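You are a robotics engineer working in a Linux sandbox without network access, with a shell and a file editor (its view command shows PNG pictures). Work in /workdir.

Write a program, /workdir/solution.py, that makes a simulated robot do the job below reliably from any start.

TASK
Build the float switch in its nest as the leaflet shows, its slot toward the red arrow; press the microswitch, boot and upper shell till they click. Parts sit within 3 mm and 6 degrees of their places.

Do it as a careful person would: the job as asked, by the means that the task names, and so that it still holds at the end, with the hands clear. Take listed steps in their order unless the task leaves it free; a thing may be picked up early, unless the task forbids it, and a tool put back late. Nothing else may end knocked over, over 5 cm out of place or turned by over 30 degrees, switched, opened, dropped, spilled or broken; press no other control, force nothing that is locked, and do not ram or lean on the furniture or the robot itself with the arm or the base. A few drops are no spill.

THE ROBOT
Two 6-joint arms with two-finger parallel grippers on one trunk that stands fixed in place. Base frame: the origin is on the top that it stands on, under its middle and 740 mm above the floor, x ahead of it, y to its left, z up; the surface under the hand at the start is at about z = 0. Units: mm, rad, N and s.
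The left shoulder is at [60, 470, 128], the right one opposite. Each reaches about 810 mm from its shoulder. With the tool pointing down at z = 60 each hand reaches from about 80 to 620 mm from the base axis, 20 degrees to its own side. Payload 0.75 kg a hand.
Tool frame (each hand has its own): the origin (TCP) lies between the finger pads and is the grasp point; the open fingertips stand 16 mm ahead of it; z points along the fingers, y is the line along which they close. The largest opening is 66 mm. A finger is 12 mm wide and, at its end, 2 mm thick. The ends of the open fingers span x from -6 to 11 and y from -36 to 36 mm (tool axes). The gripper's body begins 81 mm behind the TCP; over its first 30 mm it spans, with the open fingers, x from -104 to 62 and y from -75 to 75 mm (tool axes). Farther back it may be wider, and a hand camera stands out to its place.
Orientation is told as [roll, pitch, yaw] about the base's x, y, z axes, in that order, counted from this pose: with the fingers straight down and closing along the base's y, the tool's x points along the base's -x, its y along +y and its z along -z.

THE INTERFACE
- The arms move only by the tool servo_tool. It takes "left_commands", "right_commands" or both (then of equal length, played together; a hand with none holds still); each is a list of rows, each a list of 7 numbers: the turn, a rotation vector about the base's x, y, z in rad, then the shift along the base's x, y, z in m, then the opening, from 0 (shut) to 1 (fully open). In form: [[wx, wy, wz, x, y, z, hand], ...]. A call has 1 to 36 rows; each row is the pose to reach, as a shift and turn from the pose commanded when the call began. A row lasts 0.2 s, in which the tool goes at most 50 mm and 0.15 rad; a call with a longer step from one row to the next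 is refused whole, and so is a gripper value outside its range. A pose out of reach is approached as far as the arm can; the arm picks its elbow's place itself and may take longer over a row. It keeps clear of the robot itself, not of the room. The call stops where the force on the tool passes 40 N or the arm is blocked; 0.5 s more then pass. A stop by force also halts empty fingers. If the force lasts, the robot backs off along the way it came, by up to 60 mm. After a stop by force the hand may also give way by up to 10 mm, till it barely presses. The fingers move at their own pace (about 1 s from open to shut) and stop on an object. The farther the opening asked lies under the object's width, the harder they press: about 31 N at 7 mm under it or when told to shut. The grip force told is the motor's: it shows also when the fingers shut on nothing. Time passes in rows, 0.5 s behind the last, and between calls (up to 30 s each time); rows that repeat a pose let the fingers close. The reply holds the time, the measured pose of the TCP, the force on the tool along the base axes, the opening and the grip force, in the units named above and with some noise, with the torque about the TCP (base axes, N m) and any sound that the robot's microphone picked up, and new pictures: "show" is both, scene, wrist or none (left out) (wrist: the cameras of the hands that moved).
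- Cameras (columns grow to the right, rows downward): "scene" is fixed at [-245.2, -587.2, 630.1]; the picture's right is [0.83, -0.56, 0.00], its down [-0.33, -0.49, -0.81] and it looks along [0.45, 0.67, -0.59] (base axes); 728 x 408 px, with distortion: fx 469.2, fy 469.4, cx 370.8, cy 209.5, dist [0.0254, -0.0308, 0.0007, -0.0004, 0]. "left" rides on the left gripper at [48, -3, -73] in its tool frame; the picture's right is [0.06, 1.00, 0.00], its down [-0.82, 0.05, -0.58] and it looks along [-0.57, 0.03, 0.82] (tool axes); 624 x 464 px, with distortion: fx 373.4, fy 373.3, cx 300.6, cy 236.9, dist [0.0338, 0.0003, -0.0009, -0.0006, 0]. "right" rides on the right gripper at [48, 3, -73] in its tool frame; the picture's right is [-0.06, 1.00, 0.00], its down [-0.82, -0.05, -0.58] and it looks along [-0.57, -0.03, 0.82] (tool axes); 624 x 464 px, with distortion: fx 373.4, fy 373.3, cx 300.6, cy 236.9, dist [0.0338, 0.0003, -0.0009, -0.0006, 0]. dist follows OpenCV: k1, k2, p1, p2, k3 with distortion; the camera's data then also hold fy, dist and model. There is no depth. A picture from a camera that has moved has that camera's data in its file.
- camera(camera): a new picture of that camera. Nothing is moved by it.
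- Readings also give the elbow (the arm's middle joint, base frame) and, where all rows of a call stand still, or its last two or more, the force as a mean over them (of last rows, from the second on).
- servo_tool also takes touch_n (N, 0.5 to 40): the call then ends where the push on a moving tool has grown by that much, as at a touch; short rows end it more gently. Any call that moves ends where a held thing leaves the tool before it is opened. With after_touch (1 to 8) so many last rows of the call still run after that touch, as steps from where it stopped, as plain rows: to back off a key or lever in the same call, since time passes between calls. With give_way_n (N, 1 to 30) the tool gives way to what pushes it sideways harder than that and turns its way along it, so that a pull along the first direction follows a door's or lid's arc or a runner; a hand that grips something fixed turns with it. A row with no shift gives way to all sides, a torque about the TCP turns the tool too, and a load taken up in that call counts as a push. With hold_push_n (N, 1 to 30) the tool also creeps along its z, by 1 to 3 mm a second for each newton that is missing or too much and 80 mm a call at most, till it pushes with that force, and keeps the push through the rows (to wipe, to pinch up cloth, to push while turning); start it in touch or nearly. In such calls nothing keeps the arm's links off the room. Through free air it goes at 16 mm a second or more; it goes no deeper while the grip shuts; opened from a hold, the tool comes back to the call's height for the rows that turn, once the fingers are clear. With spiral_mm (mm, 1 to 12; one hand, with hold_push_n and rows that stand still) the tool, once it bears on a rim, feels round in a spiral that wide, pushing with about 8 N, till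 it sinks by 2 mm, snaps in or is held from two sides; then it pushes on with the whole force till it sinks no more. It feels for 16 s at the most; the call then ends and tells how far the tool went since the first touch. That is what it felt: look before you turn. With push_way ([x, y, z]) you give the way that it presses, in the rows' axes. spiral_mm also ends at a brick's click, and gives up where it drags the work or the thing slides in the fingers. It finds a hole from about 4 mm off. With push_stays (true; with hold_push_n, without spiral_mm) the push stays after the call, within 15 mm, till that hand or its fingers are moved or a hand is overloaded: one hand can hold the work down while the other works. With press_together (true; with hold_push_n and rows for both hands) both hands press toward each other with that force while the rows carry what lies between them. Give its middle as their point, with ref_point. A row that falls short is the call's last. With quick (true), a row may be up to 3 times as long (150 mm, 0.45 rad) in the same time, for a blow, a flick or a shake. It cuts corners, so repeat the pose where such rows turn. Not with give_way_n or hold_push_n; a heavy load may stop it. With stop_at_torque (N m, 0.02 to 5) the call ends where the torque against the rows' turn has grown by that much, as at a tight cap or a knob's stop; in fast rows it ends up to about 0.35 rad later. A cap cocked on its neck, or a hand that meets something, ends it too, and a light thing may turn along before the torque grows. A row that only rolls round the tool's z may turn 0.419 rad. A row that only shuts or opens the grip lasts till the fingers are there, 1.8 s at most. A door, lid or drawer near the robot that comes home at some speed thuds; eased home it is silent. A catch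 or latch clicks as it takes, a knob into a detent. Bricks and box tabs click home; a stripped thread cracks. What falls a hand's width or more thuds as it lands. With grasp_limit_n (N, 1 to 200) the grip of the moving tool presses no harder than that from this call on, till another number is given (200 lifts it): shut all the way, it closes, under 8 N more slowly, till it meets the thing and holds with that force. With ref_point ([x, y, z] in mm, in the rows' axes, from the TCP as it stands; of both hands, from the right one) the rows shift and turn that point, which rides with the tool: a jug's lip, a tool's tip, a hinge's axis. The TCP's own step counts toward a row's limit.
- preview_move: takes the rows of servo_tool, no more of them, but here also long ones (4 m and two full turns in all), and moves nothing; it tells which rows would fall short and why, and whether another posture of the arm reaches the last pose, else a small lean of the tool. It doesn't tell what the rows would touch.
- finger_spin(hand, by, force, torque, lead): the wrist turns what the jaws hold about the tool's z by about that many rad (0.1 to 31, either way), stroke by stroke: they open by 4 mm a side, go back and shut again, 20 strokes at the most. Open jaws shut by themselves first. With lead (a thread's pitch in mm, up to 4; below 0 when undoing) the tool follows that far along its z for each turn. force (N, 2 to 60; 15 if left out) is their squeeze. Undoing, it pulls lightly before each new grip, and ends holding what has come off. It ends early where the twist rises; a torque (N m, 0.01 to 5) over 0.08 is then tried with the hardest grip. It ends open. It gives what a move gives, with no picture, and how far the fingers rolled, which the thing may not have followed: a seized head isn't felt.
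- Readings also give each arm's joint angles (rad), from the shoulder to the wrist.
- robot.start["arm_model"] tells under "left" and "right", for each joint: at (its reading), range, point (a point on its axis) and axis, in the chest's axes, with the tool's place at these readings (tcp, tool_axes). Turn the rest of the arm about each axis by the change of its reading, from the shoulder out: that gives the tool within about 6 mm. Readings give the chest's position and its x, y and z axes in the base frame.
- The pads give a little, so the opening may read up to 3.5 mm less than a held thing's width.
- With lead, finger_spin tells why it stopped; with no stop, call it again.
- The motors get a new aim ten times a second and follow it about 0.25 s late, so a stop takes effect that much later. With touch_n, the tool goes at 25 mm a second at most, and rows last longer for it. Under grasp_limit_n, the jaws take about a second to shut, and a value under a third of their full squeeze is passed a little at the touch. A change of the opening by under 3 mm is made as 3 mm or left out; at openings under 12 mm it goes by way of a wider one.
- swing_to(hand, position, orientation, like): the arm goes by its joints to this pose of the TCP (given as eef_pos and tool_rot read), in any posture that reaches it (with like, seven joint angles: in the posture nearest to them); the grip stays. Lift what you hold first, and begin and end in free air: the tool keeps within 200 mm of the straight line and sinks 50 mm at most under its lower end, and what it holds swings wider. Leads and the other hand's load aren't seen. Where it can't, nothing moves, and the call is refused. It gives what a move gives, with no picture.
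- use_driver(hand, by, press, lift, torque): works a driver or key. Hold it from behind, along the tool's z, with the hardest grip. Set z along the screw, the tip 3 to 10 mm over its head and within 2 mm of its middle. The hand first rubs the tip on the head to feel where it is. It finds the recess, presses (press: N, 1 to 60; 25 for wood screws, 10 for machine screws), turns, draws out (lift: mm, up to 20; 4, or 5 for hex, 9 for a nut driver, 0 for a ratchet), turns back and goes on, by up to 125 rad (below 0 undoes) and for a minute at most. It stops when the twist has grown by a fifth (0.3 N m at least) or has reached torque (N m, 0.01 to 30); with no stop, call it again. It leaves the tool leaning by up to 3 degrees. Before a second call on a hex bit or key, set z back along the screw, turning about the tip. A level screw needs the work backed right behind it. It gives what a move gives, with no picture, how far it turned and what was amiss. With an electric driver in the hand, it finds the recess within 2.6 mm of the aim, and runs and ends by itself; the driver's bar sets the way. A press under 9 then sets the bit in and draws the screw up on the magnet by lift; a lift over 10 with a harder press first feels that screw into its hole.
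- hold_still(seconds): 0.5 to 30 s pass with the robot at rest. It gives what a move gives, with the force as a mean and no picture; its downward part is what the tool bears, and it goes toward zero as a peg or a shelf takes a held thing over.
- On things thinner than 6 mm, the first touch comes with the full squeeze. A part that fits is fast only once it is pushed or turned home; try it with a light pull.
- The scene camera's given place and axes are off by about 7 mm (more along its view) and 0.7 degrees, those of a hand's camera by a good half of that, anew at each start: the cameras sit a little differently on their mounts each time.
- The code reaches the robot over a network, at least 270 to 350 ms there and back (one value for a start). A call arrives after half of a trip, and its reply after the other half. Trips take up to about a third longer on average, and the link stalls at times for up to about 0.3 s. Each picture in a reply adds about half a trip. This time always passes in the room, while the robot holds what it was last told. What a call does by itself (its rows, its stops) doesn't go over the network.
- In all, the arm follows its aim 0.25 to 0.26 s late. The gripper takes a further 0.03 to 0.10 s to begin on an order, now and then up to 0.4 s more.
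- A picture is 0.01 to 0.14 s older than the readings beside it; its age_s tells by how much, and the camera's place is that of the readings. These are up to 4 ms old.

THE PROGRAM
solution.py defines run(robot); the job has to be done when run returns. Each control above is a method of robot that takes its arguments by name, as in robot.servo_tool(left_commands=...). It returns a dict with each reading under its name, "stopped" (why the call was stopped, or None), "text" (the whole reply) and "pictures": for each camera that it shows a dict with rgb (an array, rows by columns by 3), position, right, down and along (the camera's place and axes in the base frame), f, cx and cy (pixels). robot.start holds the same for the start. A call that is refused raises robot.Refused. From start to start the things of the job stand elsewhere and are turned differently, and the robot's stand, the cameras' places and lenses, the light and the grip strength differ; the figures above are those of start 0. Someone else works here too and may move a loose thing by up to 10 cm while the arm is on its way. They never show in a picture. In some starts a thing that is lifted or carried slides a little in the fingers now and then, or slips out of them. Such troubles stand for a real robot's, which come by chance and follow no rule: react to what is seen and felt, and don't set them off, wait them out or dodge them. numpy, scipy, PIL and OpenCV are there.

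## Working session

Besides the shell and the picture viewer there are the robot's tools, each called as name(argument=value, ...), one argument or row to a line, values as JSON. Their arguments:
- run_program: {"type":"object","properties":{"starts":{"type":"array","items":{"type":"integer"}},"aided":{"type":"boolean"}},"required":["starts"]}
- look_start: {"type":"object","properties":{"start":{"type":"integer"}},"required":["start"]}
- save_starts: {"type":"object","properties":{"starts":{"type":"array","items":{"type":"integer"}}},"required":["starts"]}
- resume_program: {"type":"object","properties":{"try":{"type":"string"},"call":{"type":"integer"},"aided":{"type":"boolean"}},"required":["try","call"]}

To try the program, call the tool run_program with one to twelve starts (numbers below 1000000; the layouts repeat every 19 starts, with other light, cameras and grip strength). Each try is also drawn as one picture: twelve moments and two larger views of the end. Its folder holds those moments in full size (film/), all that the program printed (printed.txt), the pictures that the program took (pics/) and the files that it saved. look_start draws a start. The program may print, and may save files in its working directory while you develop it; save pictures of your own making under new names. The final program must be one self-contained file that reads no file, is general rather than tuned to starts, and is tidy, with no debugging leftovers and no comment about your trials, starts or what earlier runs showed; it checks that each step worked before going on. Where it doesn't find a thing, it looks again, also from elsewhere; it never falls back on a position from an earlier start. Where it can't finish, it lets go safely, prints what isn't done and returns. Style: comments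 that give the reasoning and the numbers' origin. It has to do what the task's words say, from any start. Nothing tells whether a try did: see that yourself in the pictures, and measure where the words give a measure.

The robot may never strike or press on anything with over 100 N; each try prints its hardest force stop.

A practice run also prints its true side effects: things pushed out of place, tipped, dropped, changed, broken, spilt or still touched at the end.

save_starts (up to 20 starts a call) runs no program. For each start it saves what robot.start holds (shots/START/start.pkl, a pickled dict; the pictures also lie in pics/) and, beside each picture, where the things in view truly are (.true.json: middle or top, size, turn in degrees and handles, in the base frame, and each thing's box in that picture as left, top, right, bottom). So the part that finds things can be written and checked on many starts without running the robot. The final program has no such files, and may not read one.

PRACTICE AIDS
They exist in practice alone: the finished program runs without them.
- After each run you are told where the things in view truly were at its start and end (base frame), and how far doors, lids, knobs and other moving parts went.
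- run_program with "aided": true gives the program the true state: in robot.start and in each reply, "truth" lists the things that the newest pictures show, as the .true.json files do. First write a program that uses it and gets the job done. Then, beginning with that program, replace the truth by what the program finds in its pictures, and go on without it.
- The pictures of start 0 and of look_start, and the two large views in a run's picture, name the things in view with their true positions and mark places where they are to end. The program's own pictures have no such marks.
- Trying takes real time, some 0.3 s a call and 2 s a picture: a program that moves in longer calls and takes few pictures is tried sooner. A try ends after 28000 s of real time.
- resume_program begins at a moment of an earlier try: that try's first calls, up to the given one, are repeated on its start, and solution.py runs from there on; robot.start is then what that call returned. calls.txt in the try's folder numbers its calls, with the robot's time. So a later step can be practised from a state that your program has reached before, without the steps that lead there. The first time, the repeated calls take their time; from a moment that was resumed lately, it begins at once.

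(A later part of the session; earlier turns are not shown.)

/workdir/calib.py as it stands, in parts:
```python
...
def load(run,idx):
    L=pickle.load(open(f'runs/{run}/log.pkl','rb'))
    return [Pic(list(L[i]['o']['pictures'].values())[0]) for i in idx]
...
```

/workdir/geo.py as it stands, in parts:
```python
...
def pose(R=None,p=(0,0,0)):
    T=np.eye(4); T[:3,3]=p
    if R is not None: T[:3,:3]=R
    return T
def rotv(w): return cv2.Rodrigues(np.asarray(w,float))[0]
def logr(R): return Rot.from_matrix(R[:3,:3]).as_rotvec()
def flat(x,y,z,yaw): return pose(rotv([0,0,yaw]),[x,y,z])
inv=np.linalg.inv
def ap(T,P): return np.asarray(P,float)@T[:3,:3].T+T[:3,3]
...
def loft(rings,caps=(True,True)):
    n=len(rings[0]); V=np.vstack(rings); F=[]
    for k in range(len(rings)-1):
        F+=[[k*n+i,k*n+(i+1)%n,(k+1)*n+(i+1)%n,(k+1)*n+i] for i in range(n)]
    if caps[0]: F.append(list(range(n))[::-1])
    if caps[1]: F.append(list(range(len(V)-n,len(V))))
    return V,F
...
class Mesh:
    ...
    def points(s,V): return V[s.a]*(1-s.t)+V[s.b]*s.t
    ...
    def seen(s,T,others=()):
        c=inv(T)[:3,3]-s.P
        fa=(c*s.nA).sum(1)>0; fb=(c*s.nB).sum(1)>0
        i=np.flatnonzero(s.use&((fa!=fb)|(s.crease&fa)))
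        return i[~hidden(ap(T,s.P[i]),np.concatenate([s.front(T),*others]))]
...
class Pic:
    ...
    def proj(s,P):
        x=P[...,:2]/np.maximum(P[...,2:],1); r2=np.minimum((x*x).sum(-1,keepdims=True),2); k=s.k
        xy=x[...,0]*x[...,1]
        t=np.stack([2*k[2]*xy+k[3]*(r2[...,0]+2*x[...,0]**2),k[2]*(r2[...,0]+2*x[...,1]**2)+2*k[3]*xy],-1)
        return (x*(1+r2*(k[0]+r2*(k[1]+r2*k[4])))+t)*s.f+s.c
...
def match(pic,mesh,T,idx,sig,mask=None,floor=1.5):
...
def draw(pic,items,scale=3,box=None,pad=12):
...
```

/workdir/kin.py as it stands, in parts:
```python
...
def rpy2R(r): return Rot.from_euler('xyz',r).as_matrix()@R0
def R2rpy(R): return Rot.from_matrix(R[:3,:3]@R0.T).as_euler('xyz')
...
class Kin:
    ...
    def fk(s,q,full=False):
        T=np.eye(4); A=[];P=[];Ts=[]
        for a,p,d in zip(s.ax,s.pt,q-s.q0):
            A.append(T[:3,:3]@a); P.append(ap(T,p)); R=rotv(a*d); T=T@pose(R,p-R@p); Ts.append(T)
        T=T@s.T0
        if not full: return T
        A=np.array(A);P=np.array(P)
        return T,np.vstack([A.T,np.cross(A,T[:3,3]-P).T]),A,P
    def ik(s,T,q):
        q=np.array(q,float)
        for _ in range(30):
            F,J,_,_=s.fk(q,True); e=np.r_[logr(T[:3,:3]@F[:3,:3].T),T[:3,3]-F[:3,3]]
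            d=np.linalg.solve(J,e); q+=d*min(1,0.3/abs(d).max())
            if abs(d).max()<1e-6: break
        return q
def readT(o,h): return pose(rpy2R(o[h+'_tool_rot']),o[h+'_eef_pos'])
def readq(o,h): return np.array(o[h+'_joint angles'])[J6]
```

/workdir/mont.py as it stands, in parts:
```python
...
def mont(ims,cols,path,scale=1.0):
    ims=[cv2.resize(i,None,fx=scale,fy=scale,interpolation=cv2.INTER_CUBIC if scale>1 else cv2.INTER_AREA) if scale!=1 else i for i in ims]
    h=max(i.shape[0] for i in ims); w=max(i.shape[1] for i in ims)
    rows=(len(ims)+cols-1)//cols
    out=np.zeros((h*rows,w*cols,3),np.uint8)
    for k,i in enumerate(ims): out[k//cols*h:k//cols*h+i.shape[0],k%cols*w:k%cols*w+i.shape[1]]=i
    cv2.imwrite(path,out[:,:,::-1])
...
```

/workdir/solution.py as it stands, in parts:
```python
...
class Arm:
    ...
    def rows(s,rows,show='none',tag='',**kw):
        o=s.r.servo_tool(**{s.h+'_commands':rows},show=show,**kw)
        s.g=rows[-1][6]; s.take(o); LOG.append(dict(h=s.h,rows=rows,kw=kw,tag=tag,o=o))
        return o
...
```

View /workdir/tmp/a.png

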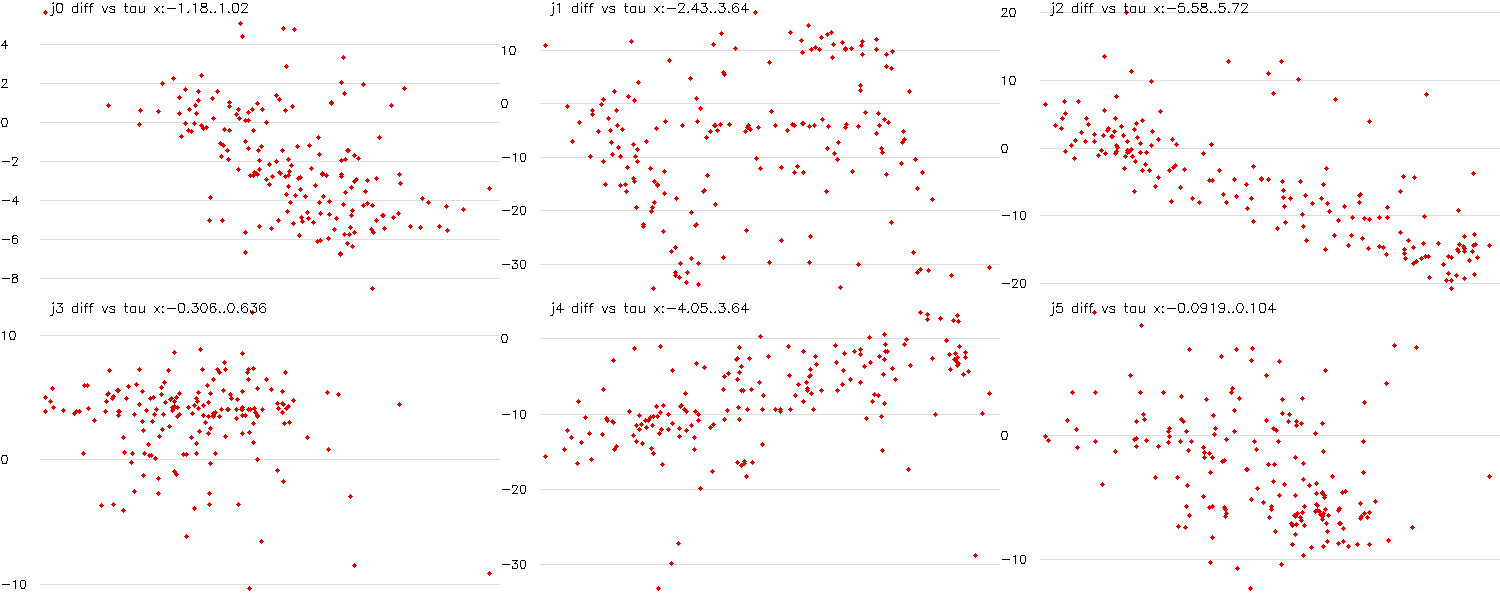

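```bash
cd /workdir; cat > an5.py <<'EOF'
from kin import *
import pickle,sys
np.set_printoptions(linewidth=200,suppress=True,precision=2)
st=pickle.load(open('shots/0/start.pkl','rb'))
out=pickle.load(open('tmp/rec_004_start0.pkl','rb'))
for h in out:
    K=Kin(st,h); rec=[r for r in out[h] if r[4]=='step']
    q=np.array([r[0] for r in rec]); qc=np.array([r[1] for r in rec]); d=(qc-q)*1000
    W=np.array([np.r_[r[6],r[5]] for r in rec])
    A=np.c_[d,np.ones(len(d))]; X=np.linalg.lstsq(A,W,rcond=None)[0]
    print(h,'rows: joints; cols M,F per 10 mrad'); print(X[:6]*10); print('res',(W-A@X).std(0),'sd',W.std(0))
    T,J,ax,P=K.fk(q.mean(0),True); J[3:]/=1000
    print('inv J^T'); print(inv(J.T).T)
    print('pinv Jv^T'); print(np.linalg.pinv(J[3:].T).T)
    break
EOF
python3 an5.py
cat > an6.py <<'EOF'
from kin import *
import pickle,sys
from scipy.optimize import least_squares
np.set_printoptions(linewidth=200,suppress=True,precision=2)
for run in ('004_start0','004_start19'):
    st=pickle.load(open(f'runs/{run}/log.pkl','rb'))[0]['start']
    obs=[o for i,o in enumerate(pickle.load(open(f'tmp/obs_{run}.pkl','rb'))) if o['tag']!='step' or i%9==0]
    Ks={h:Kin(st,h) for h in ('left','right')}
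    for o in obs:
        T=readT(o['o'],o['h']); o['mount']=inv(T)@o['cam']; o['q']=Ks[o['h']].ik(T,readq(o['o'],o['h']))
    mount={h:[o['mount'] for o in obs if o['h']==h][0] for h in Ks}
    def res(x,mode):
        W=dict(nest=flat(x[0],x[1],8,x[2]),lower=flat(295,298,0,np.radians(148)),upper=flat(128,-251,0,np.radians(-153))); r=[]
        for o in obs:
            y=x[3:].reshape(2,-1)[int(o['h']=='right')]; K=Ks[o['h']]
            T,J,A,P=K.fk(o['q'],True); dq=y[:6]/1000
            if mode>=1:
                dq=dq+y[12:18]/1000*np.cross(A,P[4]+0.3*(T[:3,3]-P[4])-P)[:,2]/300
            F=K.fk(o['q']+dq)
            C=F@pose(rotv(y[6:9]/1000),y[9:12])@mount[o['h']]
            D=inv(W[o['name']])@C@o['T']; r.append(np.r_[np.degrees(logr(D)),D[:3,3]])
        return np.array(r)
    for mode in (0,1):
        n=18; pr=np.r_[0,0,0,np.tile([1/50]*6+[1/8]*3+[1/4]*3+[1/30]*6,2)]*0.4
        x=least_squares(lambda x:np.r_[(res(x,mode)*[2,2,4,1,1,1]).ravel(),pr*x],np.r_[245,14,-1.55,np.zeros(2*n)],loss='soft_l1',f_scale=0.6).x
        r=res(x,mode); print(run,mode,x[:3],'med res',np.median(abs(r),0),'max',abs(r).max(0)); print(x[3:].reshape(2,-1))
    for o,a in zip(obs,r): 
        if abs(a).max()>1: print(o['h'],o['name'],round(o['s'],2),a)
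EOF
python3 an6.py
```

```text
left rows: joints; cols M,F per 10 mrad
[[ -0.19  -0.02  -0.04   2.05   0.93  -1.01]
 [  0.04   0.    -0.01  -1.12   2.89   1.67]
 [  0.25   0.07  -0.01   5.2  -14.13   4.46]
 [  0.1   -0.06  -0.08   1.49  -1.86   0.04]
 [ -0.23  -0.11  -0.01   2.03  -5.83   0.67]
 [  0.04   0.02  -0.04   0.05   0.31   0.19]]
res [0.17 0.08 0.02 1.37 3.35 1.05] sd [ 0.31  0.13  0.03  4.04 10.76  2.63]
inv J^T
[[ 0.14 -0.38 -0.   -1.9  -0.72 -0.  ]
 [ 0.64  0.24  0.    1.22 -3.2  -1.09]
 [-1.1  -0.42 -0.   -2.1   5.51 -1.62]
 [-0.37  0.98  0.01 -0.01 -0.01  0.  ]
 [ 1.39  0.53  0.    0.87 -2.31  2.71]
 [ 0.25 -0.68  0.99 -1.9  -0.72 -0.01]]
pinv Jv^T
[[-1.66 -0.63  0.  ]
 [ 0.44 -1.16 -1.97]
 [-0.77  2.01 -0.12]
 [-0.65 -0.24 -0.  ]
 [-0.81  2.12  0.81]
 [-0.    0.    0.  ]]
004_start0 0 [239.74  19.73  -1.57] med res [0.13 0.05 0.04 0.18 0.14 0.16] max [0.7  0.28 0.19 1.02 1.06 0.49]
[[ -1.55   0.92  -7.13  -2.31  13.9  -74.15  -3.23  -0.37   1.34   6.83   4.16  -0.89   0.    -0.     0.     0.    -0.    -0.  ]
 [ 18.75   6.98  -1.71 -44.06 -11.21  -7.84   1.39  -0.83  -0.21   6.15   3.77  -2.66   0.     0.     0.     0.     0.     0.  ]]
004_start0 1 [239.66  19.98  -1.57] med res [0.11 0.06 0.04 0.16 0.17 0.11] max [0.69 0.3  0.19 0.94 0.97 0.4 ]
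[[ -1.74   2.59 -20.02  -2.16  13.66 -74.41  -3.12  -0.55   1.35   6.91   4.18  -0.9   -0.     1.39 -14.45 -13.69   0.81   0.  ]
 [ 19.19   9.3   14.32 -44.23 -11.45  -7.34   1.62  -0.98  -0.2    6.12   3.77  -2.94   0.     0.78  17.07   4.    13.4   -0.02]]
004_start19 0 [239.34  19.69  -1.57] med res [0.14 0.07 0.06 0.22 0.12 0.15] max [0.66 0.28 0.22 0.88 1.12 0.78]
[[ -0.39   1.53  -6.9   -2.9   13.69 -72.72  -3.76   2.21   1.35   0.04   0.9    0.58  -0.     0.    -0.     0.    -0.     0.  ]
 [ 19.85   7.23  -2.45 -44.86  -9.9   -2.69  -5.62  -2.59  -0.07   1.35  -4.44  -4.11   0.     0.     0.     0.     0.     0.  ]]
004_start19 1 [239.33  19.9   -1.57] med res [0.14 0.07 0.06 0.15 0.12 0.15] max [0.65 0.32 0.22 0.93 1.05 0.45]
[[ -0.71   6.01 -22.36  -2.65  12.74 -73.2   -3.67   1.76   1.35   0.14   0.93   0.19   0.     2.73 -17.37   1.7   -1.14   0.01]
 [ 20.1   10.1    8.34 -44.97  -9.91  -2.34  -5.41  -2.75  -0.06   1.34  -4.44  -4.35  -0.     1.09  11.93   1.16   9.09  -0.02]]
right upper 0.98 [-0.3  -0.25  0.08 -0.37  1.05  0.05]
```

```bash
cd /workdir
python3 -c "
import pickle
from mont import *
L=pickle.load(open('runs/004_start19/log.pkl','rb'))
ls=[l for l in L[1:] if l['tag']=='fingers']
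print([(l['h'],l['rows'][-1][6],l['o'][l['h']+'_opening'],l['o'][l['h']+'_grip_force']) for l in ls])
g=lambda im:(255*(im/255.)**0.6).astype(np.uint8)
mont([g(ls[i]['o']['pictures'][ls[i]['h']]['rgb'][140:]) for i in (4,1,3,9,6,8)],3,'tmp/a.png')
"
```

```text
[('left', 0.7, 46.1, 0.0), ('left', 0.45, 30.1, 0.1), ('left', 0.3, 20.0, 0.0), ('left', 0.0, 0.0, 26.5), ('left', 1.0, 65.9, 0.0), ('right', 0.7, 46.1, 0.1), ('right', 0.45, 30.1, 0.2), ('right', 0.3, 20.0, 0.0), ('right', 0.0, 0.0, 25.5), ('right', 1.0, 65.9, 0.0)]
```

View /workdir/tmp/a.png

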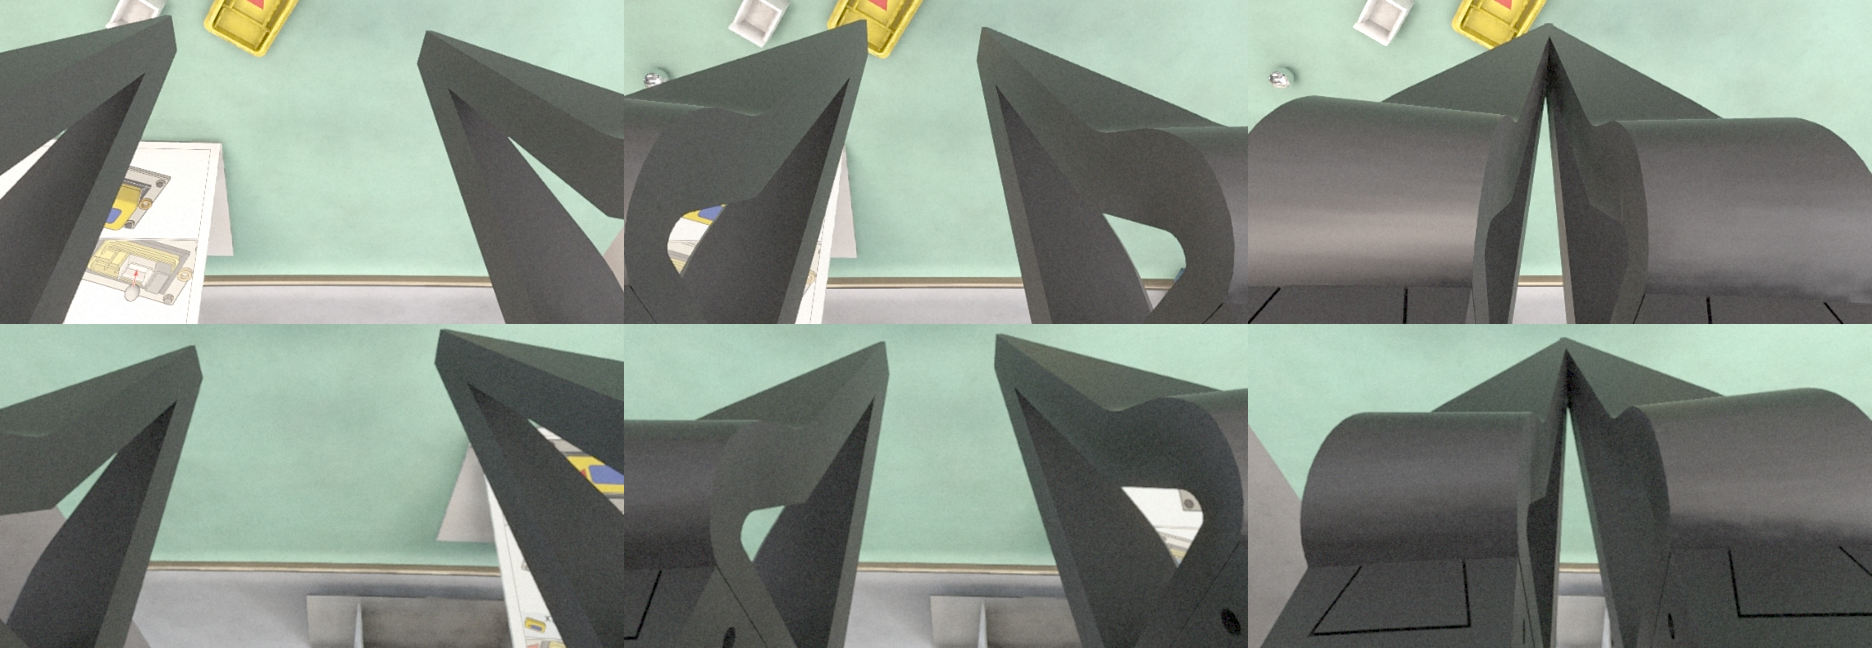

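```bash
cd /workdir; cat > c_fing.py <<'EOF'
from calib import *
from kin import *
from scipy.optimize import least_squares
np.set_printoptions(linewidth=200,suppress=True,precision=2)
def finger(q,sg,op):
    def rg(z,x0,x1,y0,y1):
        r=np.array([[x1,y1,z],[x0,y1,z],[x0,y0,z],[x1,y0,z]],float); r[:,1]=sg*(r[:,1]+op/2); return r[::sg]
    return loft([rg(-24,q[0],q[1],q[2],q[3]),rg(16,q[4],6,q[5],q[6])])
q0=np.array([-6,16,2,22,-6,0,2.])
data=[]
BA={('004_start0','left'):[-3.2,-.4,1.3,6.85,4.17,-.9],('004_start0','right'):[1.5,-.9,-.2,6.13,3.77,-2.8],('004_start19','left'):[-3.7,2,1.3,.1,.9,.4],('004_start19','right'):[-5.5,-2.6,0,1.35,-4.44,-4.2]}
for run in ('004_start0','004_start19'):
    L=pickle.load(open(f'runs/{run}/log.pkl','rb'))
    for l in L[1:]:
        if l['tag']=='fingers' and l['o'][l['h']+'_opening']>10:
            p=Pic(l['o']['pictures'][l['h']]); data.append((list(BA).index((run,l['h'])),p,inv(readT(l['o'],l['h']))@p.T,l['o'][l['h']+'_opening']))
print(data[0][2],data[4][2])
def mesh(q,op):
    m=Mesh([finger(q,s,op) for s in (1,-1)],1.0); m.crease[:]=False; m.use=m.P[:,2]>-8; return m
B=np.array(list(BA.values())); x=np.r_[q0,B.ravel()]
def TT(x,k,M): y=x[7:].reshape(4,6)[k]; return inv(pose(rotv(y[:3]/1000),y[3:])@M)
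for sig in (15,10,8,6,4,3,2,1.5,1):
    ms=[]
    for k,p,M,op in data:
        m=mesh(x[:7],op); T=TT(x,k,M); idx=m.seen(T); uv,n,off,w=match(p,m,T,idx,sig,floor=6); ms.append((m,idx,uv+n*off[:,None],n,w))
    def res(x):
        r=[]
        for (k,p,M,op),(m,idx,t,n,w) in zip(data,ms):
            P=m.points(np.vstack([finger(x[:7],s,op)[0] for s in (1,-1)]))[idx]
            r.append(((p.proj(ap(TT(x,k,M),P))-t)*n).sum(1)*w*0.3)
        return np.r_[np.concatenate(r),((x[7:].reshape(4,6)-B)/[4,4,6,2,2,3]).ravel()*.3,(x[:7]-q0)*.02]
    s=least_squares(res,x,loss='cauchy',f_scale=sig*.2); x=s.x
print(x[:7]); print(x[7:].reshape(4,6)); print(B); print(np.median(abs(s.fun))/.3)
mont([draw(data[i][1],[(mesh(x[:7],data[i][3]),TT(x,data[i][0],data[i][2]))],2,box=np.array([80,140,540,330])) for i in (3,1,14,15)],2,'tmp/a.png')
EOF
python3 c_fing.py
```

```text
[[  0.06  -0.82  -0.57  46.71]
 [  1.     0.05   0.03  -3.13]
 [  0.    -0.57   0.82 -73.66]
 [  0.     0.     0.     1.  ]] [[ -0.06  -0.82  -0.57  48.49]
 [  1.    -0.05  -0.04   3.6 ]
 [  0.    -0.57   0.82 -74.08]
 [  0.     0.     0.     1.  ]]
[-18.57  13.47   4.02  20.71  -3.95  -0.1    1.45]
[[-3.75 -4.46 -6.5   4.31  3.75 -1.82]
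 [ 9.83 -1.43  9.16  4.02  3.5  -3.18]
 [ 4.49  2.55 -0.39 -2.56  1.12 -0.82]
 [-3.5  -0.8   6.06 -0.78 -4.82 -5.  ]]
[[-3.2  -0.4   1.3   6.85  4.17 -0.9 ]
 [ 1.5  -0.9  -0.2   6.13  3.77 -2.8 ]
 [-3.7   2.    1.3   0.1   0.9   0.4 ]
 [-5.5  -2.6   0.    1.35 -4.44 -4.2 ]]
0.2684944435050922
```

View /workdir/tmp/a.png

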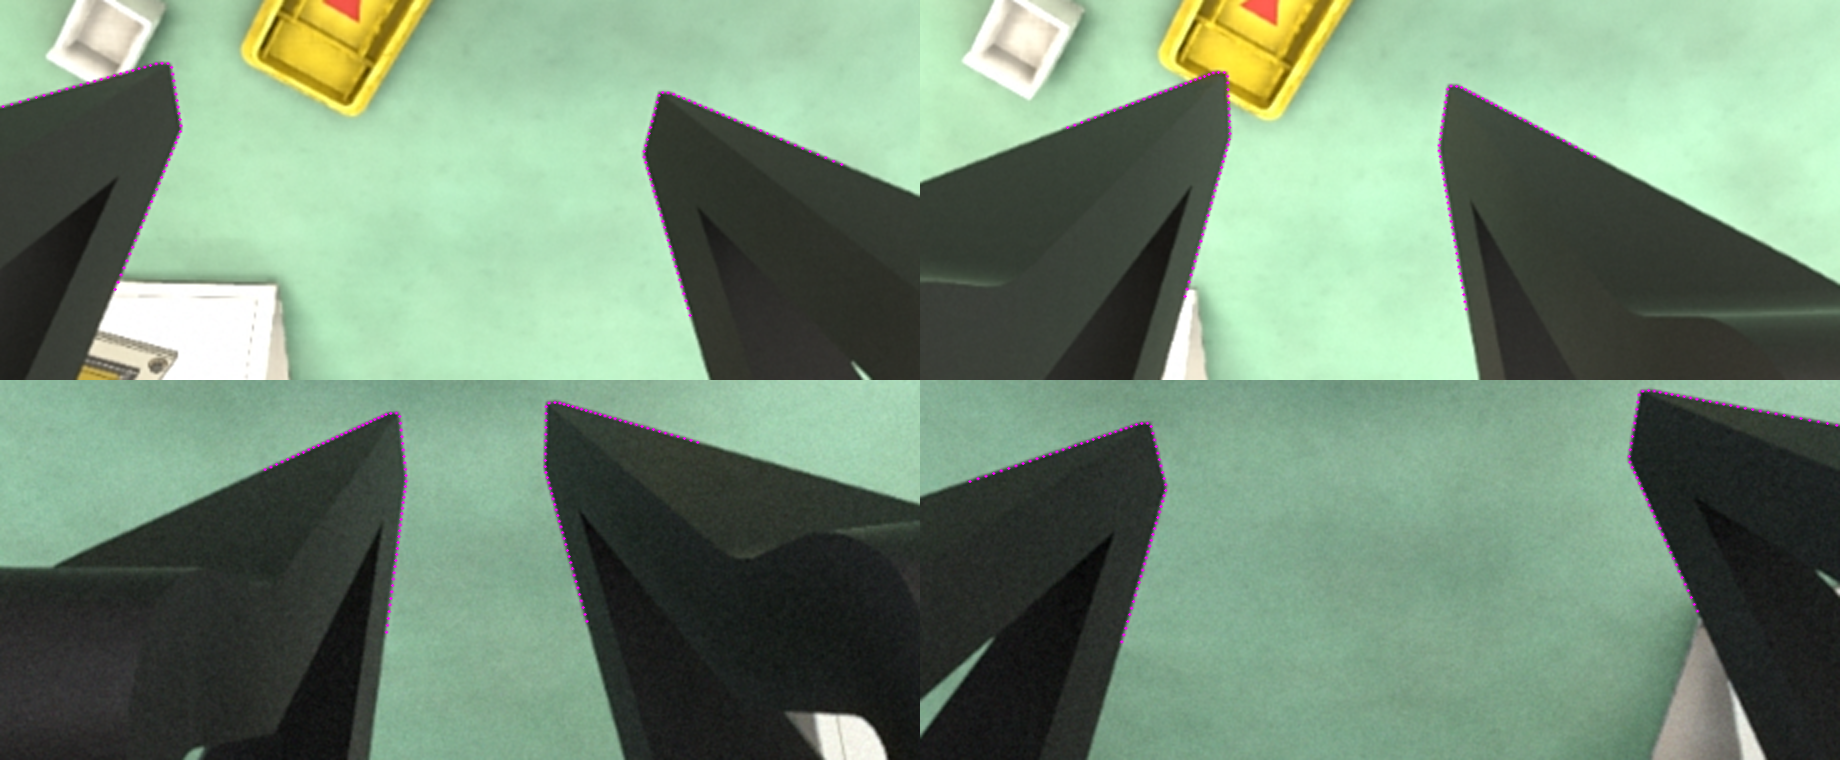

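```bash
cd /workdir
cat geo.py > lib1.py; sed 1d kin.py >> lib1.py; cat >> lib1.py <<'EOF'
import pickle,time
np.set_printoptions(linewidth=200,suppress=True,precision=1)
LOG=[]
def save(): pickle.dump(LOG,open('log.pkl','wb'))
def TP(p,yaw=0,pitch=0): return pose(rpy2R([0,np.radians(pitch),np.radians(yaw)]),p)
class Arm:
    def __init__(s,robot,h):
        s.r=robot; s.h=h; s.g=1.0; s.K=Kin(robot.start,h); s.take(robot.start); s.C=s.T.copy()
        s.x=np.c_[np.zeros(6),[.0035,.022,.010,.004,.008,.004]]
        s.P=np.array([np.diag([(.5*d+.003)**2,(.2*d)**2]) for d in s.x[:,1]])
    def take(s,o):
        s.o=o; s.T=readT(o,s.h); s.q=s.K.ik(s.T,readq(o,s.h))
    def send(s,cs,g=None,tag='',show='none',**kw):
        s.g=s.g if g is None else g; rows=[]
        for c in cs:
            F=s.K.fk(c); rows.append([*logr(F[:3,:3]@s.C[:3,:3].T),*((F[:3,3]-s.C[:3,3])/1000),s.g])
        q0=s.q; o=s.r.servo_tool(**{s.h+'_commands':rows},show=show,**kw); s.C=F; s.take(o)
        LOG.append(dict(h=s.h,cs=np.array(cs),q0=q0,q=s.q,tag=tag,o=o,x=s.x.copy(),kw=kw))
        return o
    def path(s,T,step=30):
        w=logr(T[:3,:3]@s.T[:3,:3].T); d=T[:3,3]-s.T[:3,3]; n=max(1,int(np.ceil(max(np.linalg.norm(d)/step,np.linalg.norm(w)/.09)))); qs=[s.q]
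        for k in range(1,n+1): qs.append(s.K.ik(pose(rotv(w*k/n)@s.T[:3,:3],s.T[:3,3]+d*k/n),qs[-1]))
        return np.array(qs)
    def go(s,T,step=30,hold=2,learn=True,**kw):
        qs=s.path(T,step); dq=np.diff(qs,axis=0); tot=abs(dq).sum(0)
        sg=np.sign(dq)*(tot>.0006)
        cs=list(qs[1:]+s.x[:,0]+s.x[:,1]*sg); cs+=[cs[-1]]*hold+[qs[-1]+s.x[:,0]]
        o=s.send(cs,**kw); LOG[-1].update(qs=qs,sg=sg[-1])
        if learn:
          for j in range(6):
            s.P[j][0,0]+=(.0003**2+(.012*min(abs(qs[-1]-qs[0]).max(),1))**2)
            if sg[-1,j]==0: continue
            H=np.array([1,sg[-1,j]]); k=s.P[j]@H/(H@s.P[j]@H+.0012**2); s.x[j]+=k*(qs[-1,j]-s.q[j]); s.P[j]-=np.outer(k,H@s.P[j])
        e=s.T[:3,3]-T[:3,3]
        print(s.h[0],kw.get('tag',''),'err',e,np.degrees(logr(s.T[:3,:3]@T[:3,:3].T)),'dq',1000*(s.q-qs[-1]),'b',1000*s.x[:,0],'d',1000*s.x[:,1],o['stopped'] or '')
        return e
EOF
cat lib1.py > solution.py; cat >> solution.py <<'EOF'
def run(robot):
    rng=np.random.default_rng(1); t0=time.time()
    L=Arm(robot,'left'); Rr=Arm(robot,'right'); LOG.append(dict(start=robot.start))
    Rr.go(TP([250,-330,230]))
    for k in range(14):
        p=np.array([rng.uniform(180,330),rng.uniform(0,330),rng.uniform(60,100)]); yaw=rng.uniform(-60,30)
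        for it in range(3): L.go(TP(p,yaw),tag='big' if it==0 else 'fix')
        L.go(TP(p-[0,0,10],yaw),step=3,tag='down')
    # press on the table with shut fingers
    p=np.array([200,200,40.]); L.go(TP(p+[0,0,30]),g=0); L.go(TP(p)); L.go(TP(p)); L.go(TP(p-[0,0,15]),step=3)
    T=TP(p-[0,0,24]); q=L.K.ik(T,L.q); _,J,_,_=L.K.fk(q,True); Kp=np.array([110,100,260,20,40,20.])
    sg=np.sign(q-L.q)
    for F in (0,2,5,10,15,20,25,30,15,0):
        c=q+L.x[:,0]+L.x[:,1]*sg+J[3:].T@[0,0,-F/1000]/Kp; c0=L.K.ik(L.C,L.q)
        o=L.send([c0+(c-c0)*k/3 for k in (1,2,3,3,3,3)],tag='press')
        print('press',F,'pos',L.T[:3,3],np.degrees(R2rpy(L.T)),'cmd',L.C[:3,3],'F',o['left_mean force'],o['left_torque'],o['stopped'])
    for it in range(3): L.go(TP(p),learn=it>0)
    L.go(TP(p-[0,0,20]),step=3)
    for F in (10,25):
        o=robot.servo_tool(left_commands=[[0,0,0,0,0,0,0]]*15,hold_push_n=F); L.take(o); LOG.append(dict(h='left',tag='hp',o=o))
        print('hold_push',F,L.T[:3,3],np.degrees(R2rpy(L.T)),o['left_mean force'],[x for x in o['text'].split('\n') if not x.startswith(('left_','right_','chest'))])
    o=robot.hold_still(seconds=1); print(o['left_eef_pos'],o['left_force'])
    for it in range(3): L.go(TP(p),learn=it>0)
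    L.go(TP([250,330,200]),g=1)
    Rr.go(TP([250,-50,100]))
    def row(T): return [*logr(T[:3,:3]@Rr.C[:3,:3].T),*((T[:3,3]-Rr.C[:3,3])/1000),1]
    o=robot.preview_move(right_commands=[row(TP([250-10*k,0,25])) for k in range(24)]); print({k:v for k,v in o.items()})
    save()
EOF
```

```text
(no output)
```

run_program(
  starts=[0],
)

```text
start 0: the program ran to its end; ended at 186 s after 84 calls; force stops 2, the hardest at 46 N; side effects: none; picture: runs/005_start0/film.png
truly, at the start (base frame, mm): lower float shell middle [295.0, 298.0, 8.0], turned 148.0 degrees; ballast weight middle [144.0, 75.0, 12.0], turned -133.0 degrees; ball cage middle [314.0, 195.0, 11.0], turned 143.0 degrees; steel ball middle [375.0, 87.0, 10.0], turned 2.0 degrees; microswitch middle [116.0, -96.0, 6.0], turned -163.0 degrees; cable boot middle [152.0, -3.0, 11.0], turned -58.0 degrees; upper float shell middle [128.0, -251.0, 16.0], turned -153.0 degrees; float switch leaflet middle [545.0, 31.0, 133.0], turned -92.0 degrees
truly, at the end (base frame, mm): lower float shell middle [295.0, 298.0, 8.0], turned 148.0 degrees; ballast weight middle [144.0, 75.0, 12.0], turned -133.0 degrees; ball cage middle [314.0, 195.0, 11.0], turned 143.0 degrees; steel ball middle [375.0, 87.0, 10.0], turned 2.0 degrees; microswitch middle [116.0, -96.0, 6.0], turned -163.0 degrees; cable boot middle [152.0, -3.0, 11.0], turned -58.0 degrees; upper float shell middle [128.0, -251.0, 16.0], turned -153.0 degrees; float switch leaflet middle [545.0, 31.0, 133.0], turned -92.0 degrees
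] [0.3, 0.12, 0.01] None
l  err [  6.8 -12.5  19.8] [-3.5 -1.9  0.3] dq [  0.2 -40.  -29.5  -2.1   0.2   7.4] b [ -1.6  11.7 -10.3   5.1  -5.2  -5.8] d [ 2.8 15.7  7.2  2.3  3.3  2.6] 
l  err [  5.7 -11.7  18.6] [-3.3 -1.8  0.1] dq [  2.  -38.7 -26.6  -1.9   0.4   4.2] b [-1.6 27.   0.1  5.9 -5.2 -7.5] d [ 2.8 15.7  7.5  2.3  3.3  2.7] 
l  err [ 3.3 -6.7 13.5] [-2.3 -1.3  0.1] dq [  1.9 -33.8 -12.6  -2.8   0.4   6.2] b [-2.7 39.8  4.8  6.9 -5.2 -9.8] d [ 2.8 15.7  7.6  2.4  3.3  2.7] 
l  err [ 1.  -2.3  7.8] [-1.3 -0.5  0.1] dq [ -1.1 -25.4  -0.1   3.5   1.   -1.5] b [-2.1 53.1  4.9  5.1 -5.8 -9. ] d [ 2.8 15.7  7.6  2.3  3.3  2.7] 
hold_push 10 [203.5 191.8  16.1] [-2.4 -1.2  0.1] [0.14, 1.78, 14.0] ['clock: 170.8', "left joints allow a turn about the tool's z of: [4.014, -1.92]", 'stops so far: 1, the hardest at 40 N']
hold_push 25 [203.4 191.1  16.2] [-2.7 -1.2  0.1] [-2.36, 3.9, 26.78] ['clock: 172.4', "left joints allow a turn about the tool's z of: [4.014, -1.92]", 'stops so far: 2, the hardest at 46 N', 'stopped in row 4 (left hand): the force on the tool passed its limit at 46 N (the readings are from after the stop); the commanded pose is now the measured one']
[203.4, 191.3, 16.2] [-1.2, 0.6, 3.7]
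l  err [  4.   -8.  -10.3] [-1.7 -0.7  0.2] dq [ -1.5  30.9   4.1   4.2 -67.2  -0.6] b [-2.1 53.1  4.9  5.1 -5.8 -9. ] d [ 2.8 15.7  7.6  2.3  3.3  2.7] 
l  err [  3.9  -8.2 -10. ] [-1.6 -0.8 -0.1] dq [  0.7  31.1   2.6   0.7 -65.   -2. ] b [-2.4 37.3  3.5  4.8 28.4 -9. ] d [ 2.8 16.3  7.6  2.4  4.6  2.7] 
l  err [ 2.1 -3.4 -4.1] [-0.6 -0.4  0.2] dq [  0.1  13.7  -0.3  -2.1 -25.5   4.4] b [ -2.5  30.5   3.7   5.8  41.1 -11.6] d [ 2.8 16.5  7.6  2.3  4.9  2.7] 
l  err [  1.6 -11.5   2.6] [-2.4  1.6 -0.1] dq [ -7.2  25.3 -28.1  50.6   1.1 -13.2] b [  4.6   6.   31.1 -43.5  40.    1.2] d [ 2.8 16.5  7.6  2.4  4.9  2.6] 
r  err [ -3.5  -3.8 -13.1] [-1.3 -0.2  0.1] dq [  9.2   9.7  30.3 -13.6 -20.6  11.3] b [ -3.9   8.9 -12.6   6.2   1.4  -3.2] d [ 3.4 19.  12.3  4.   7.8  3.8] 
{'stopped': None, 'text': "right hand would fall short: row 9, 10, 11, 12, 13, 14, 15, 16, 17, 18, 19, 20, 21, 22, 23, 24 (row 9: the arm would meet the robot's body; short by 4.0 mm and 0.0 rad; no clear posture reaches the last pose from here)", 'right hand would fall short': "row 9, 10, 11, 12, 13, 14, 15, 16, 17, 18, 19, 20, 21, 22, 23, 24 (row 9: the arm would meet the robot's body; short by 4.0 mm and 0.0 rad; no clear posture reaches the last pose from here)", 'pictures': {}}
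```

```bash
cd /workdir; ls runs; grep -v '^press\|^hold\|^{' runs/005_start0/printed.txt | cut -c1-210 | head -58 | awk 'NR<=5 || NR>=30'
```

```text
002_start0
003_start0
004_start0
004_start19
005_start0
r  err [-2.3 -1.4  8.8] [ 0.8 -0.4  0.2] dq [ -5.2 -17.4 -15.7   7.2  19.3  -8. ] b [  5.1  16.4  15.3  -7.2 -18.9   7.9] d [ 3.5 21.1 10.3  4.   7.7  4. ] 
l big err [-3.1  2.2  4.8] [-0.1 -0.8  0. ] dq [  6.9 -30.5  11.1  -9.3   8.   12. ] b [ -6.8  28.8 -10.8   0.   -7.8 -11.9] d [ 3.5 20.4  9.8  4.   8.1  4. ] 
l fix err [ 1.   1.3 -3.8] [ 0.4  0.4 -0.5] dq [ -6.3  14.7   0.3  -0.6  -5.1 -13.9] b [ -3.4  21.4 -10.9   0.6  -5.1  -4.7] d [ 3.5 13.3  9.9  4.   8.1  0.8] 
l fix err [-1.7  0.6 -1.2] [0.5 0.6 0.1] dq [ 2.7  5.5 -0.8 -0.9  8.3  5.3] b [ -4.6  19.8 -10.9   1.1  -9.   -6.4] d [ 2.9 14.7  9.9  4.   4.7  0.1] 
l down err [-0.2  0.3 -0.3] [0.1 0.  0.2] dq [ 0.   0.7  0.4 -1.1  0.7  4.7] b [ -4.6  19.6 -11.1   1.6  -9.3  -8.2] d [ 2.9 14.5  9.8  4.   4.8  0.7] 
l big err [ 1.1 -0.8  6.3] [-0.7 -0.3 -0.2] dq [ -5.9 -17.3 -10.1   5.6  14.7 -11.4] b [ 14.7  21.3   3.7 -18.6 -21.9  29. ] d [ 2.6 16.4  7.7  2.7  3.5  2.8] 
l fix err [-1.2  0.8 -1.9] [0.4 0.5 0.3] dq [0.1 7.8 1.3 1.6 3.  4.5] b [ 14.6  17.4   3.  -19.4 -23.4  26.7] d [ 2.6 16.1  7.7  2.7  3.7  2.6] 
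l fix err [ 0.3 -0.2  0.9] [-0.2 -0.3 -0.1] dq [ 1.  -5.8  1.3 -1.8 -2.7  0.1] b [ 14.6  19.4   2.5 -18.7 -22.5  26.7] d [ 2.6 15.9  7.8  2.7  3.6  2.6] 
l down err [-0.9  0.8 -1. ] [0.1 0.1 0.2] dq [ 0.5  0.2  4.  -0.2 -1.1  3.8] b [ 14.4  19.4   1.1 -18.6 -22.   26.7] d [ 2.6 15.9  7.7  2.7  3.6  2.6] 
l big err [-0.7 -0.  -5.4] [ 1.  -0.9  0.1] dq [ 17.3   9.6  10.  -27.3 -16.7  33.5] b [-2.8  9.9 -8.8  8.3 -5.5 -6.5] d [ 2.7 15.9  7.7  2.7  3.6  2.6] 
l fix err [ 0.8 -0.7  1. ] [-0.2 -0.2  0. ] dq [ 0.  -1.2 -2.4 -0.4 -0.9  0.5] b [-2.8 10.6 -7.5  8.5 -5.  -6.8] d [ 2.7 15.9  7.7  2.7  3.6  2.6] 
l fix err [-0.7 -0.2  0.3] [-0.1  0.2  0.1] dq [ 0.3 -0.9 -0.   3.2  2.1  0.1] b [-2.8 10.9 -7.5  8.5 -5.8 -6.8] d [ 2.7 15.9  7.7  2.7  3.6  2.6] 
l down err [-0.2 -0.  -0.1] [0. 0. 0.] dq [ 0.5 -0.2  0.8  0.  -0.5  0.8] b [-2.8 11.  -7.8  8.5 -5.6 -6.8] d [ 2.7 15.9  7.7  2.7  3.6  2.6] 
l big err [-1.2 -0.8 -0.6] [-0.2  1.  -0.1] dq [ -6.7   3.8  -2.4  20.8   2.  -18.7] b [  3.8   7.2  -5.5 -12.   -7.5  11.8] d [ 2.7 15.9  7.7  2.7  3.6  2.6] 
l fix err [ 0.8  1.  -0.3] [ 0.   0.  -0.1] dq [-3.4 -1.3  2.6 -0.  -1.4 -5.1] b [  5.6   7.9  -6.8 -12.   -6.8  14.4] d [ 2.7 15.9  7.6  2.7  3.5  2.8] 
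l fix err [ 0.3  0.5 -0.1] [0.  0.  0.3] dq [-1.3 -0.8  1.3  0.  -0.5  3.9] b [  6.    8.2  -7.3 -12.   -6.6  13. ] d [ 2.7 15.9  7.6  2.7  3.5  2.7] 
l down err [-0.1  0.3  0.3] [0.  0.2 0.1] dq [-1.4 -0.6 -0.5  2.8  2.6 -1.6] b [  6.5   8.4  -7.1 -12.   -7.5  13.6] d [ 2.7 15.9  7.6  2.7  3.6  2.7] 
l big err [0.9 0.5 2.1] [ 0.   0.  -0.2] dq [-3.5 -2.7 -5.  -0.   7.7 -6.8] b [  9.8  11.   -2.3 -12.  -14.9  20. ] d [ 2.7 15.9  7.6  2.7  3.6  2.7] 
l fix err [-0.5  0.1 -0.4] [-0.1  0.3  0.4] dq [-2.8  0.9  0.6  6.   1.1  0.8] b [ 11.3  10.5  -2.6 -12.  -15.4  19.6] d [ 2.8 15.9  7.6  2.7  3.6  2.6] 
l fix err [ 0.5 -1.5  1.5] [-0.4 -0.4 -0.1] dq [ 1.9 -4.7 -0.4  1.4 -5.  -1.2] b [ 10.6  12.2  -2.5 -12.8 -13.7  20.1] d [ 2.7 15.8  7.6  2.7  3.5  2.6] 
l down err [-0.7  1.  -1.6] [0.1 0.1 0.3] dq [-1.2  0.6  5.6  0.2 -4.3  3.3] b [ 11.   12.   -4.4 -12.8 -12.2  18.9] d [ 2.7 15.8  7.5  2.7  3.5  2.5] 
l big err [-1.4 -0.5 -5.2] [ 0.5 -0.6 -0.1] dq [ 10.8   6.1  10.7 -15.5 -16.9  16.1] b [  0.4   5.9 -14.9   2.5   4.5   3.1] d [ 2.7 15.8  7.5  2.7  3.5  2.5] 
l fix err [-0.9 -1.1 -1.1] [0.3 0.2 0.4] dq [ 4.   5.7 -4.  -0.9  3.6 11.8] b [ -1.7   3.  -12.8   3.    2.6  -3. ] d [ 2.8 15.9  7.5  2.8  3.5  2.8] 
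l fix err [-1.   0.3  0.4] [-0.2 -0.1 -0. ] dq [ 1.3 -5.6  6.7  0.4 -5.6  0.5] b [ -2.2   5.  -15.4   2.8   4.7  -3.2] d [ 2.9 15.8  7.3  2.8  3.2  2.9] 
l down err [-0.6  0.3  1.1] [-0.   0.1 -0.1] dq [-0.1 -2.7 -0.1  1.9  3.8 -2.7] b [ -2.1   5.9 -15.4   2.8   3.5  -3.2] d [ 2.9 15.9  7.3  2.8  3.3  2.9] 
l big err [ 0.4 -1.1  6.9] [-0.5 -0.6 -0. ] dq [  4.5 -17.5  -9.8  -4.6  14.4   6.4] b [ -6.4  22.7  -6.    7.3 -10.4  -9.4] d [ 2.8 15.9  7.3  2.7  3.3  2.8] 
l fix err [-0.1 -0.1 -1.1] [ 0.1  0.2 -0.1] dq [-0.7  4.9 -0.2  1.7 -0.6 -3.7] b [ -6.1  20.2  -5.8   6.4 -10.1  -7.5] d [ 2.8 15.8  7.3  2.7  3.3  2.8] 
l fix err [-0.4  0.3 -0.6] [ 0.2  0.2 -0.1] dq [ 0.   3.5 -0.8  0.7  3.2 -2.5] b [ -6.1  19.   -5.8   6.2 -11.2  -6.6] d [ 2.8 15.8  7.3  2.7  3.2  2.8] 
l down err [ 0.6  0.4 -0.9] [0.2 0.2 0.2] dq [-3.6  5.8 -1.9  0.7  1.9 -1.1] b [ -6.1  16.8  -5.    5.9 -11.9  -6.2] d [ 2.8 15.7  7.3  2.7  3.3  2.8] 
l big err [ 0.3  0.  -0.4] [-0.6  1.1  0.3] dq [-17.4   3.   -1.4  25.2   1.3 -26.3] b [ 11.2  13.9  -3.6 -19.1 -13.2  19.9] d [ 2.8 15.7  7.3  2.7  3.3  2.8] 
l fix err [ 0.7 -0.1  0.6] [ 0.1 -0.1 -0.2] dq [-0.3  0.1 -2.7 -2.4  2.6 -1.9] b [ 11.4  13.8  -2.2 -17.8 -14.6  20.9] d [ 2.8 15.7  7.4  2.6  3.3  2.8] 
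l fix err [-0.1 -0.1  0.5] [-0.1  0.1  0.1] dq [-0.9 -1.3 -0.9  2.4  2.1 -1.2] b [ 11.4  13.8  -1.8 -18.7 -15.4  21.3] d [ 2.8 15.7  7.4  2.5  3.3  2.9] 
l down err [-0.5  0.8 -0.3] [ 0.2 -0.   0.2] dq [ 1.4 -1.2  2.3 -2.4  1.   5.9] b [ 10.8  14.4  -2.7 -17.8 -15.8  19.1] d [ 2.8 15.7  7.4  2.5  3.3  2.8] 
l  err [-0.8 -0.2 -2.7] [ 0.5 -0.8  0. ] dq [ 13.5   5.6   4.  -19.6  -7.8  24.2] b [-2.6  8.8 -6.7  1.6 -8.1 -4.8] d [ 2.8 15.7  7.4  2.5  3.3  2.8] 
```

```bash
cd /workdir; grep -B4 '^press' runs/005_start0/printed.txt | cut -c1-200; cat > an7.py <<'EOF'
from kin import *
import pickle,sys
np.set_printoptions(linewidth=200,suppress=True,precision=1)
from scipy.optimize import least_squares
L=pickle.load(open('runs/005_start0/log.pkl','rb')); st=L[0]['start']; K=Kin(st,'left')
print([x for l in L[1:] if l['tag']=='press' and l['o']['stopped'] for x in l['o']['text'].split('\n')[-2:]])
ls=[l for l in L[1:] if l['h']=='left' and l['tag'] in('big','fix','down')]
def feats(q):
    T,J,A,P=K.fk(q,True); up=np.array([0,0,1.])
    lev=lambda p,n:np.array([np.cross(A[j],p-P[j])@up if j<=n else 0 for j in range(6)])/300
    return np.array([lev(P[2],1),lev(P[4],3),lev(T[:3,3],5),lev(T[:3,3]-100*T[:3,0],5)-lev(T[:3,3],5)]).T
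F=np.array([feats(l['q']) for l in ls]); S=np.array([l['sg'] for l in ls]); big=np.array([abs(l['qs'][-1]-l['qs'][0])>0.003 for l in ls])
def res(x):
    r=[]
    for l,f,s,b in zip(ls,F,S,big):
        C=K.fk(l['cs'][-2]); C=pose(C[:3,:3]@rotv(x[:3]/1000),C[:3,3]+x[3:6]); c=K.ik(C,l['q'])
        r.append(((c-l['q'])*1000-x[6:12]*s-(f*x[12:].reshape(6,4)).sum(1))*b)
    return np.array(r)
s=least_squares(lambda x:np.r_[res(x).ravel(),x*0.02],np.zeros(36),loss='soft_l1',f_scale=2)
print(s.x[:6],s.x[6:12]); print(s.x[12:].reshape(6,4)); r=res(s.x)
for t in ('big','fix','down'):
    i=np.array([l['tag']==t for l in ls]); print(t,np.sqrt((r[i]**2).sum(0)/big[i].sum(0)),(r[i]*S[i]).sum(0)/big[i].sum(0))
print(np.degrees(R2rpy(readT(st,'left'))),F[0])
EOF
python3 an7.py
```

```text
l  err [-0.8 -0.2 -2.7] [ 0.5 -0.8  0. ] dq [ 13.5   5.6   4.  -19.6  -7.8  24.2] b [-2.6  8.8 -6.7  1.6 -8.1 -4.8] d [ 2.8 15.7  7.4  2.5  3.3  2.8] 
l  err [0.3 1.6 0.4] [-0.2 -0.3 -0. ] dq [-1.3 -7.4  7.8 -3.9 -5.4  1.1] b [ -1.8  13.7 -11.8   4.3  -4.5  -5.6] d [ 2.8 15.7  7.2  2.5  3.2  2.8] 
l  err [ 0.  -0.8 -0.5] [-0.1  0.1 -0.3] dq [-0.3  3.2 -2.   2.9 -1.1 -7. ] b [ -1.6  12.4 -11.    3.   -4.   -2.6] d [ 2.8 15.7  7.2  2.5  3.2  2.8] 
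l  err [ 0.3  0.2 -0.1] [ 0.2 -0.1  0.2] dq [ 1.2  1.6 -1.7 -4.8  2.8  7.4] b [ -1.6  11.7 -10.3   5.1  -5.2  -5.8] d [ 2.8 15.7  7.2  2.3  3.3  2.6] 
press 0 pos [199.4 201.   16.1] [0.1 0.1 0.2] cmd [200.1 200.3   8.3] F [-0.37, -1.07, 5.19] [0.2, 0.02, -0.04] None
press 2 pos [199.4 201.2  15.8] [0.1 0.1 0.2] cmd [199.5 201.6   6.1] F [0.95, -4.19, 15.67] [0.4, 0.19, -0.01] None
press 5 pos [199.3 201.2  15.8] [0.1 0.  0.2] cmd [198.5 203.5   2.8] F [1.21, -0.83, 19.9] [0.3, 0.26, 0.03] None
press 10 pos [199.3 201.2  15.7] [0.  0.1 0.2] cmd [196.8 206.8  -2.5] F [-3.18, 3.5, 27.54] [-0.26, -0.19, -0.03] None
press 15 pos [199.8 202.2  15.9] [ 0.1 -0.   0.3] cmd [195.  210.1  -7.8] F [-0.07, 2.13, 38.65] [0.28, 0.1, -0.03] stopped in row 6 (left hand): the force on the tool passed its limit at 40 N (the re
press 20 pos [199.6 201.9  15.8] [0.  0.  0.4] cmd [193.2 213.6 -13. ] F [2.36, -0.05, 9.34] [0.24, 0.17, -0.02] None
press 25 pos [199.5 201.9  15.8] [0.  0.  0.4] cmd [191.3 217.1 -18.1] F [0.94, 1.65, 17.89] [0.04, 0.06, 0.01] None
press 30 pos [199.5 201.9  15.7] [0.  0.  0.4] cmd [189.5 220.7 -23.1] F [0.57, 0.71, 27.19] [0.07, -0.03, -0.01] None
press 15 pos [199.2 201.7  16.1] [0.  0.1 0.5] cmd [195.  210.1  -7.8] F [-2.23, 5.47, -0.11] [-0.23, -0.21, 0.02] None
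press 0 pos [201.7 196.8  23.3] [-1.5 -0.7  0.2] cmd [200.1 200.3   8.3] F [-0.23, -0.18, -6.64] [0.3, 0.12, 0.01] None
['stops so far: 1, the hardest at 40 N', 'stopped in row 6 (left hand): the force on the tool passed its limit at 40 N (the readings are from after the stop); the commanded pose is now the measured one']
[ 13.8 -14.9   2.2  -0.7   1.2   6.8] [ 2.9 15.5  7.5  2.4  3.6  3.1]
[[  -0.    -0.    -0.     0. ]
 [   0.5  167.1 -153.2    6.3]
 [  -0.    -7.3   12.2  -11.8]
 [   0.     0.3   34.6    9.6]
 [   0.     0.  -122.6   15.4]
 [  -0.    -0.     0.1  119.5]]
big [1.9 2.8 1.7 1.5 2.3 2.4] [-0.6  0.   0.3 -1.5 -1.1  0.4]
fix [1.4 2.6 3.  1.8 2.4 3.2] [ 0.4  0.3 -0.3  0.2  0.5 -0.8]
down [nan 1.9 1.7 0.9 1.5 1.9] [ nan -0.2 -0.3 -0.9  0.1  1.5]
[0.5 0.4 0. ] [[ 0.   0.   0.   0. ]
 [ 0.  -0.8 -0.8 -0.1]
 [ 0.  -0.8 -0.8 -0.1]
 [ 0.  -0.  -0.  -0.3]
 [ 0.   0.  -0.  -0.1]
 [ 0.   0.  -0.  -0. ]]/workdir/an7.py:22: RuntimeWarning: invalid value encountered in divide
  i=np.array([l['tag']==t for l in ls]); print(t,np.sqrt((r[i]**2).sum(0)/big[i].sum(0)),(r[i]*S[i]).sum(0)/big[i].sum(0))
```

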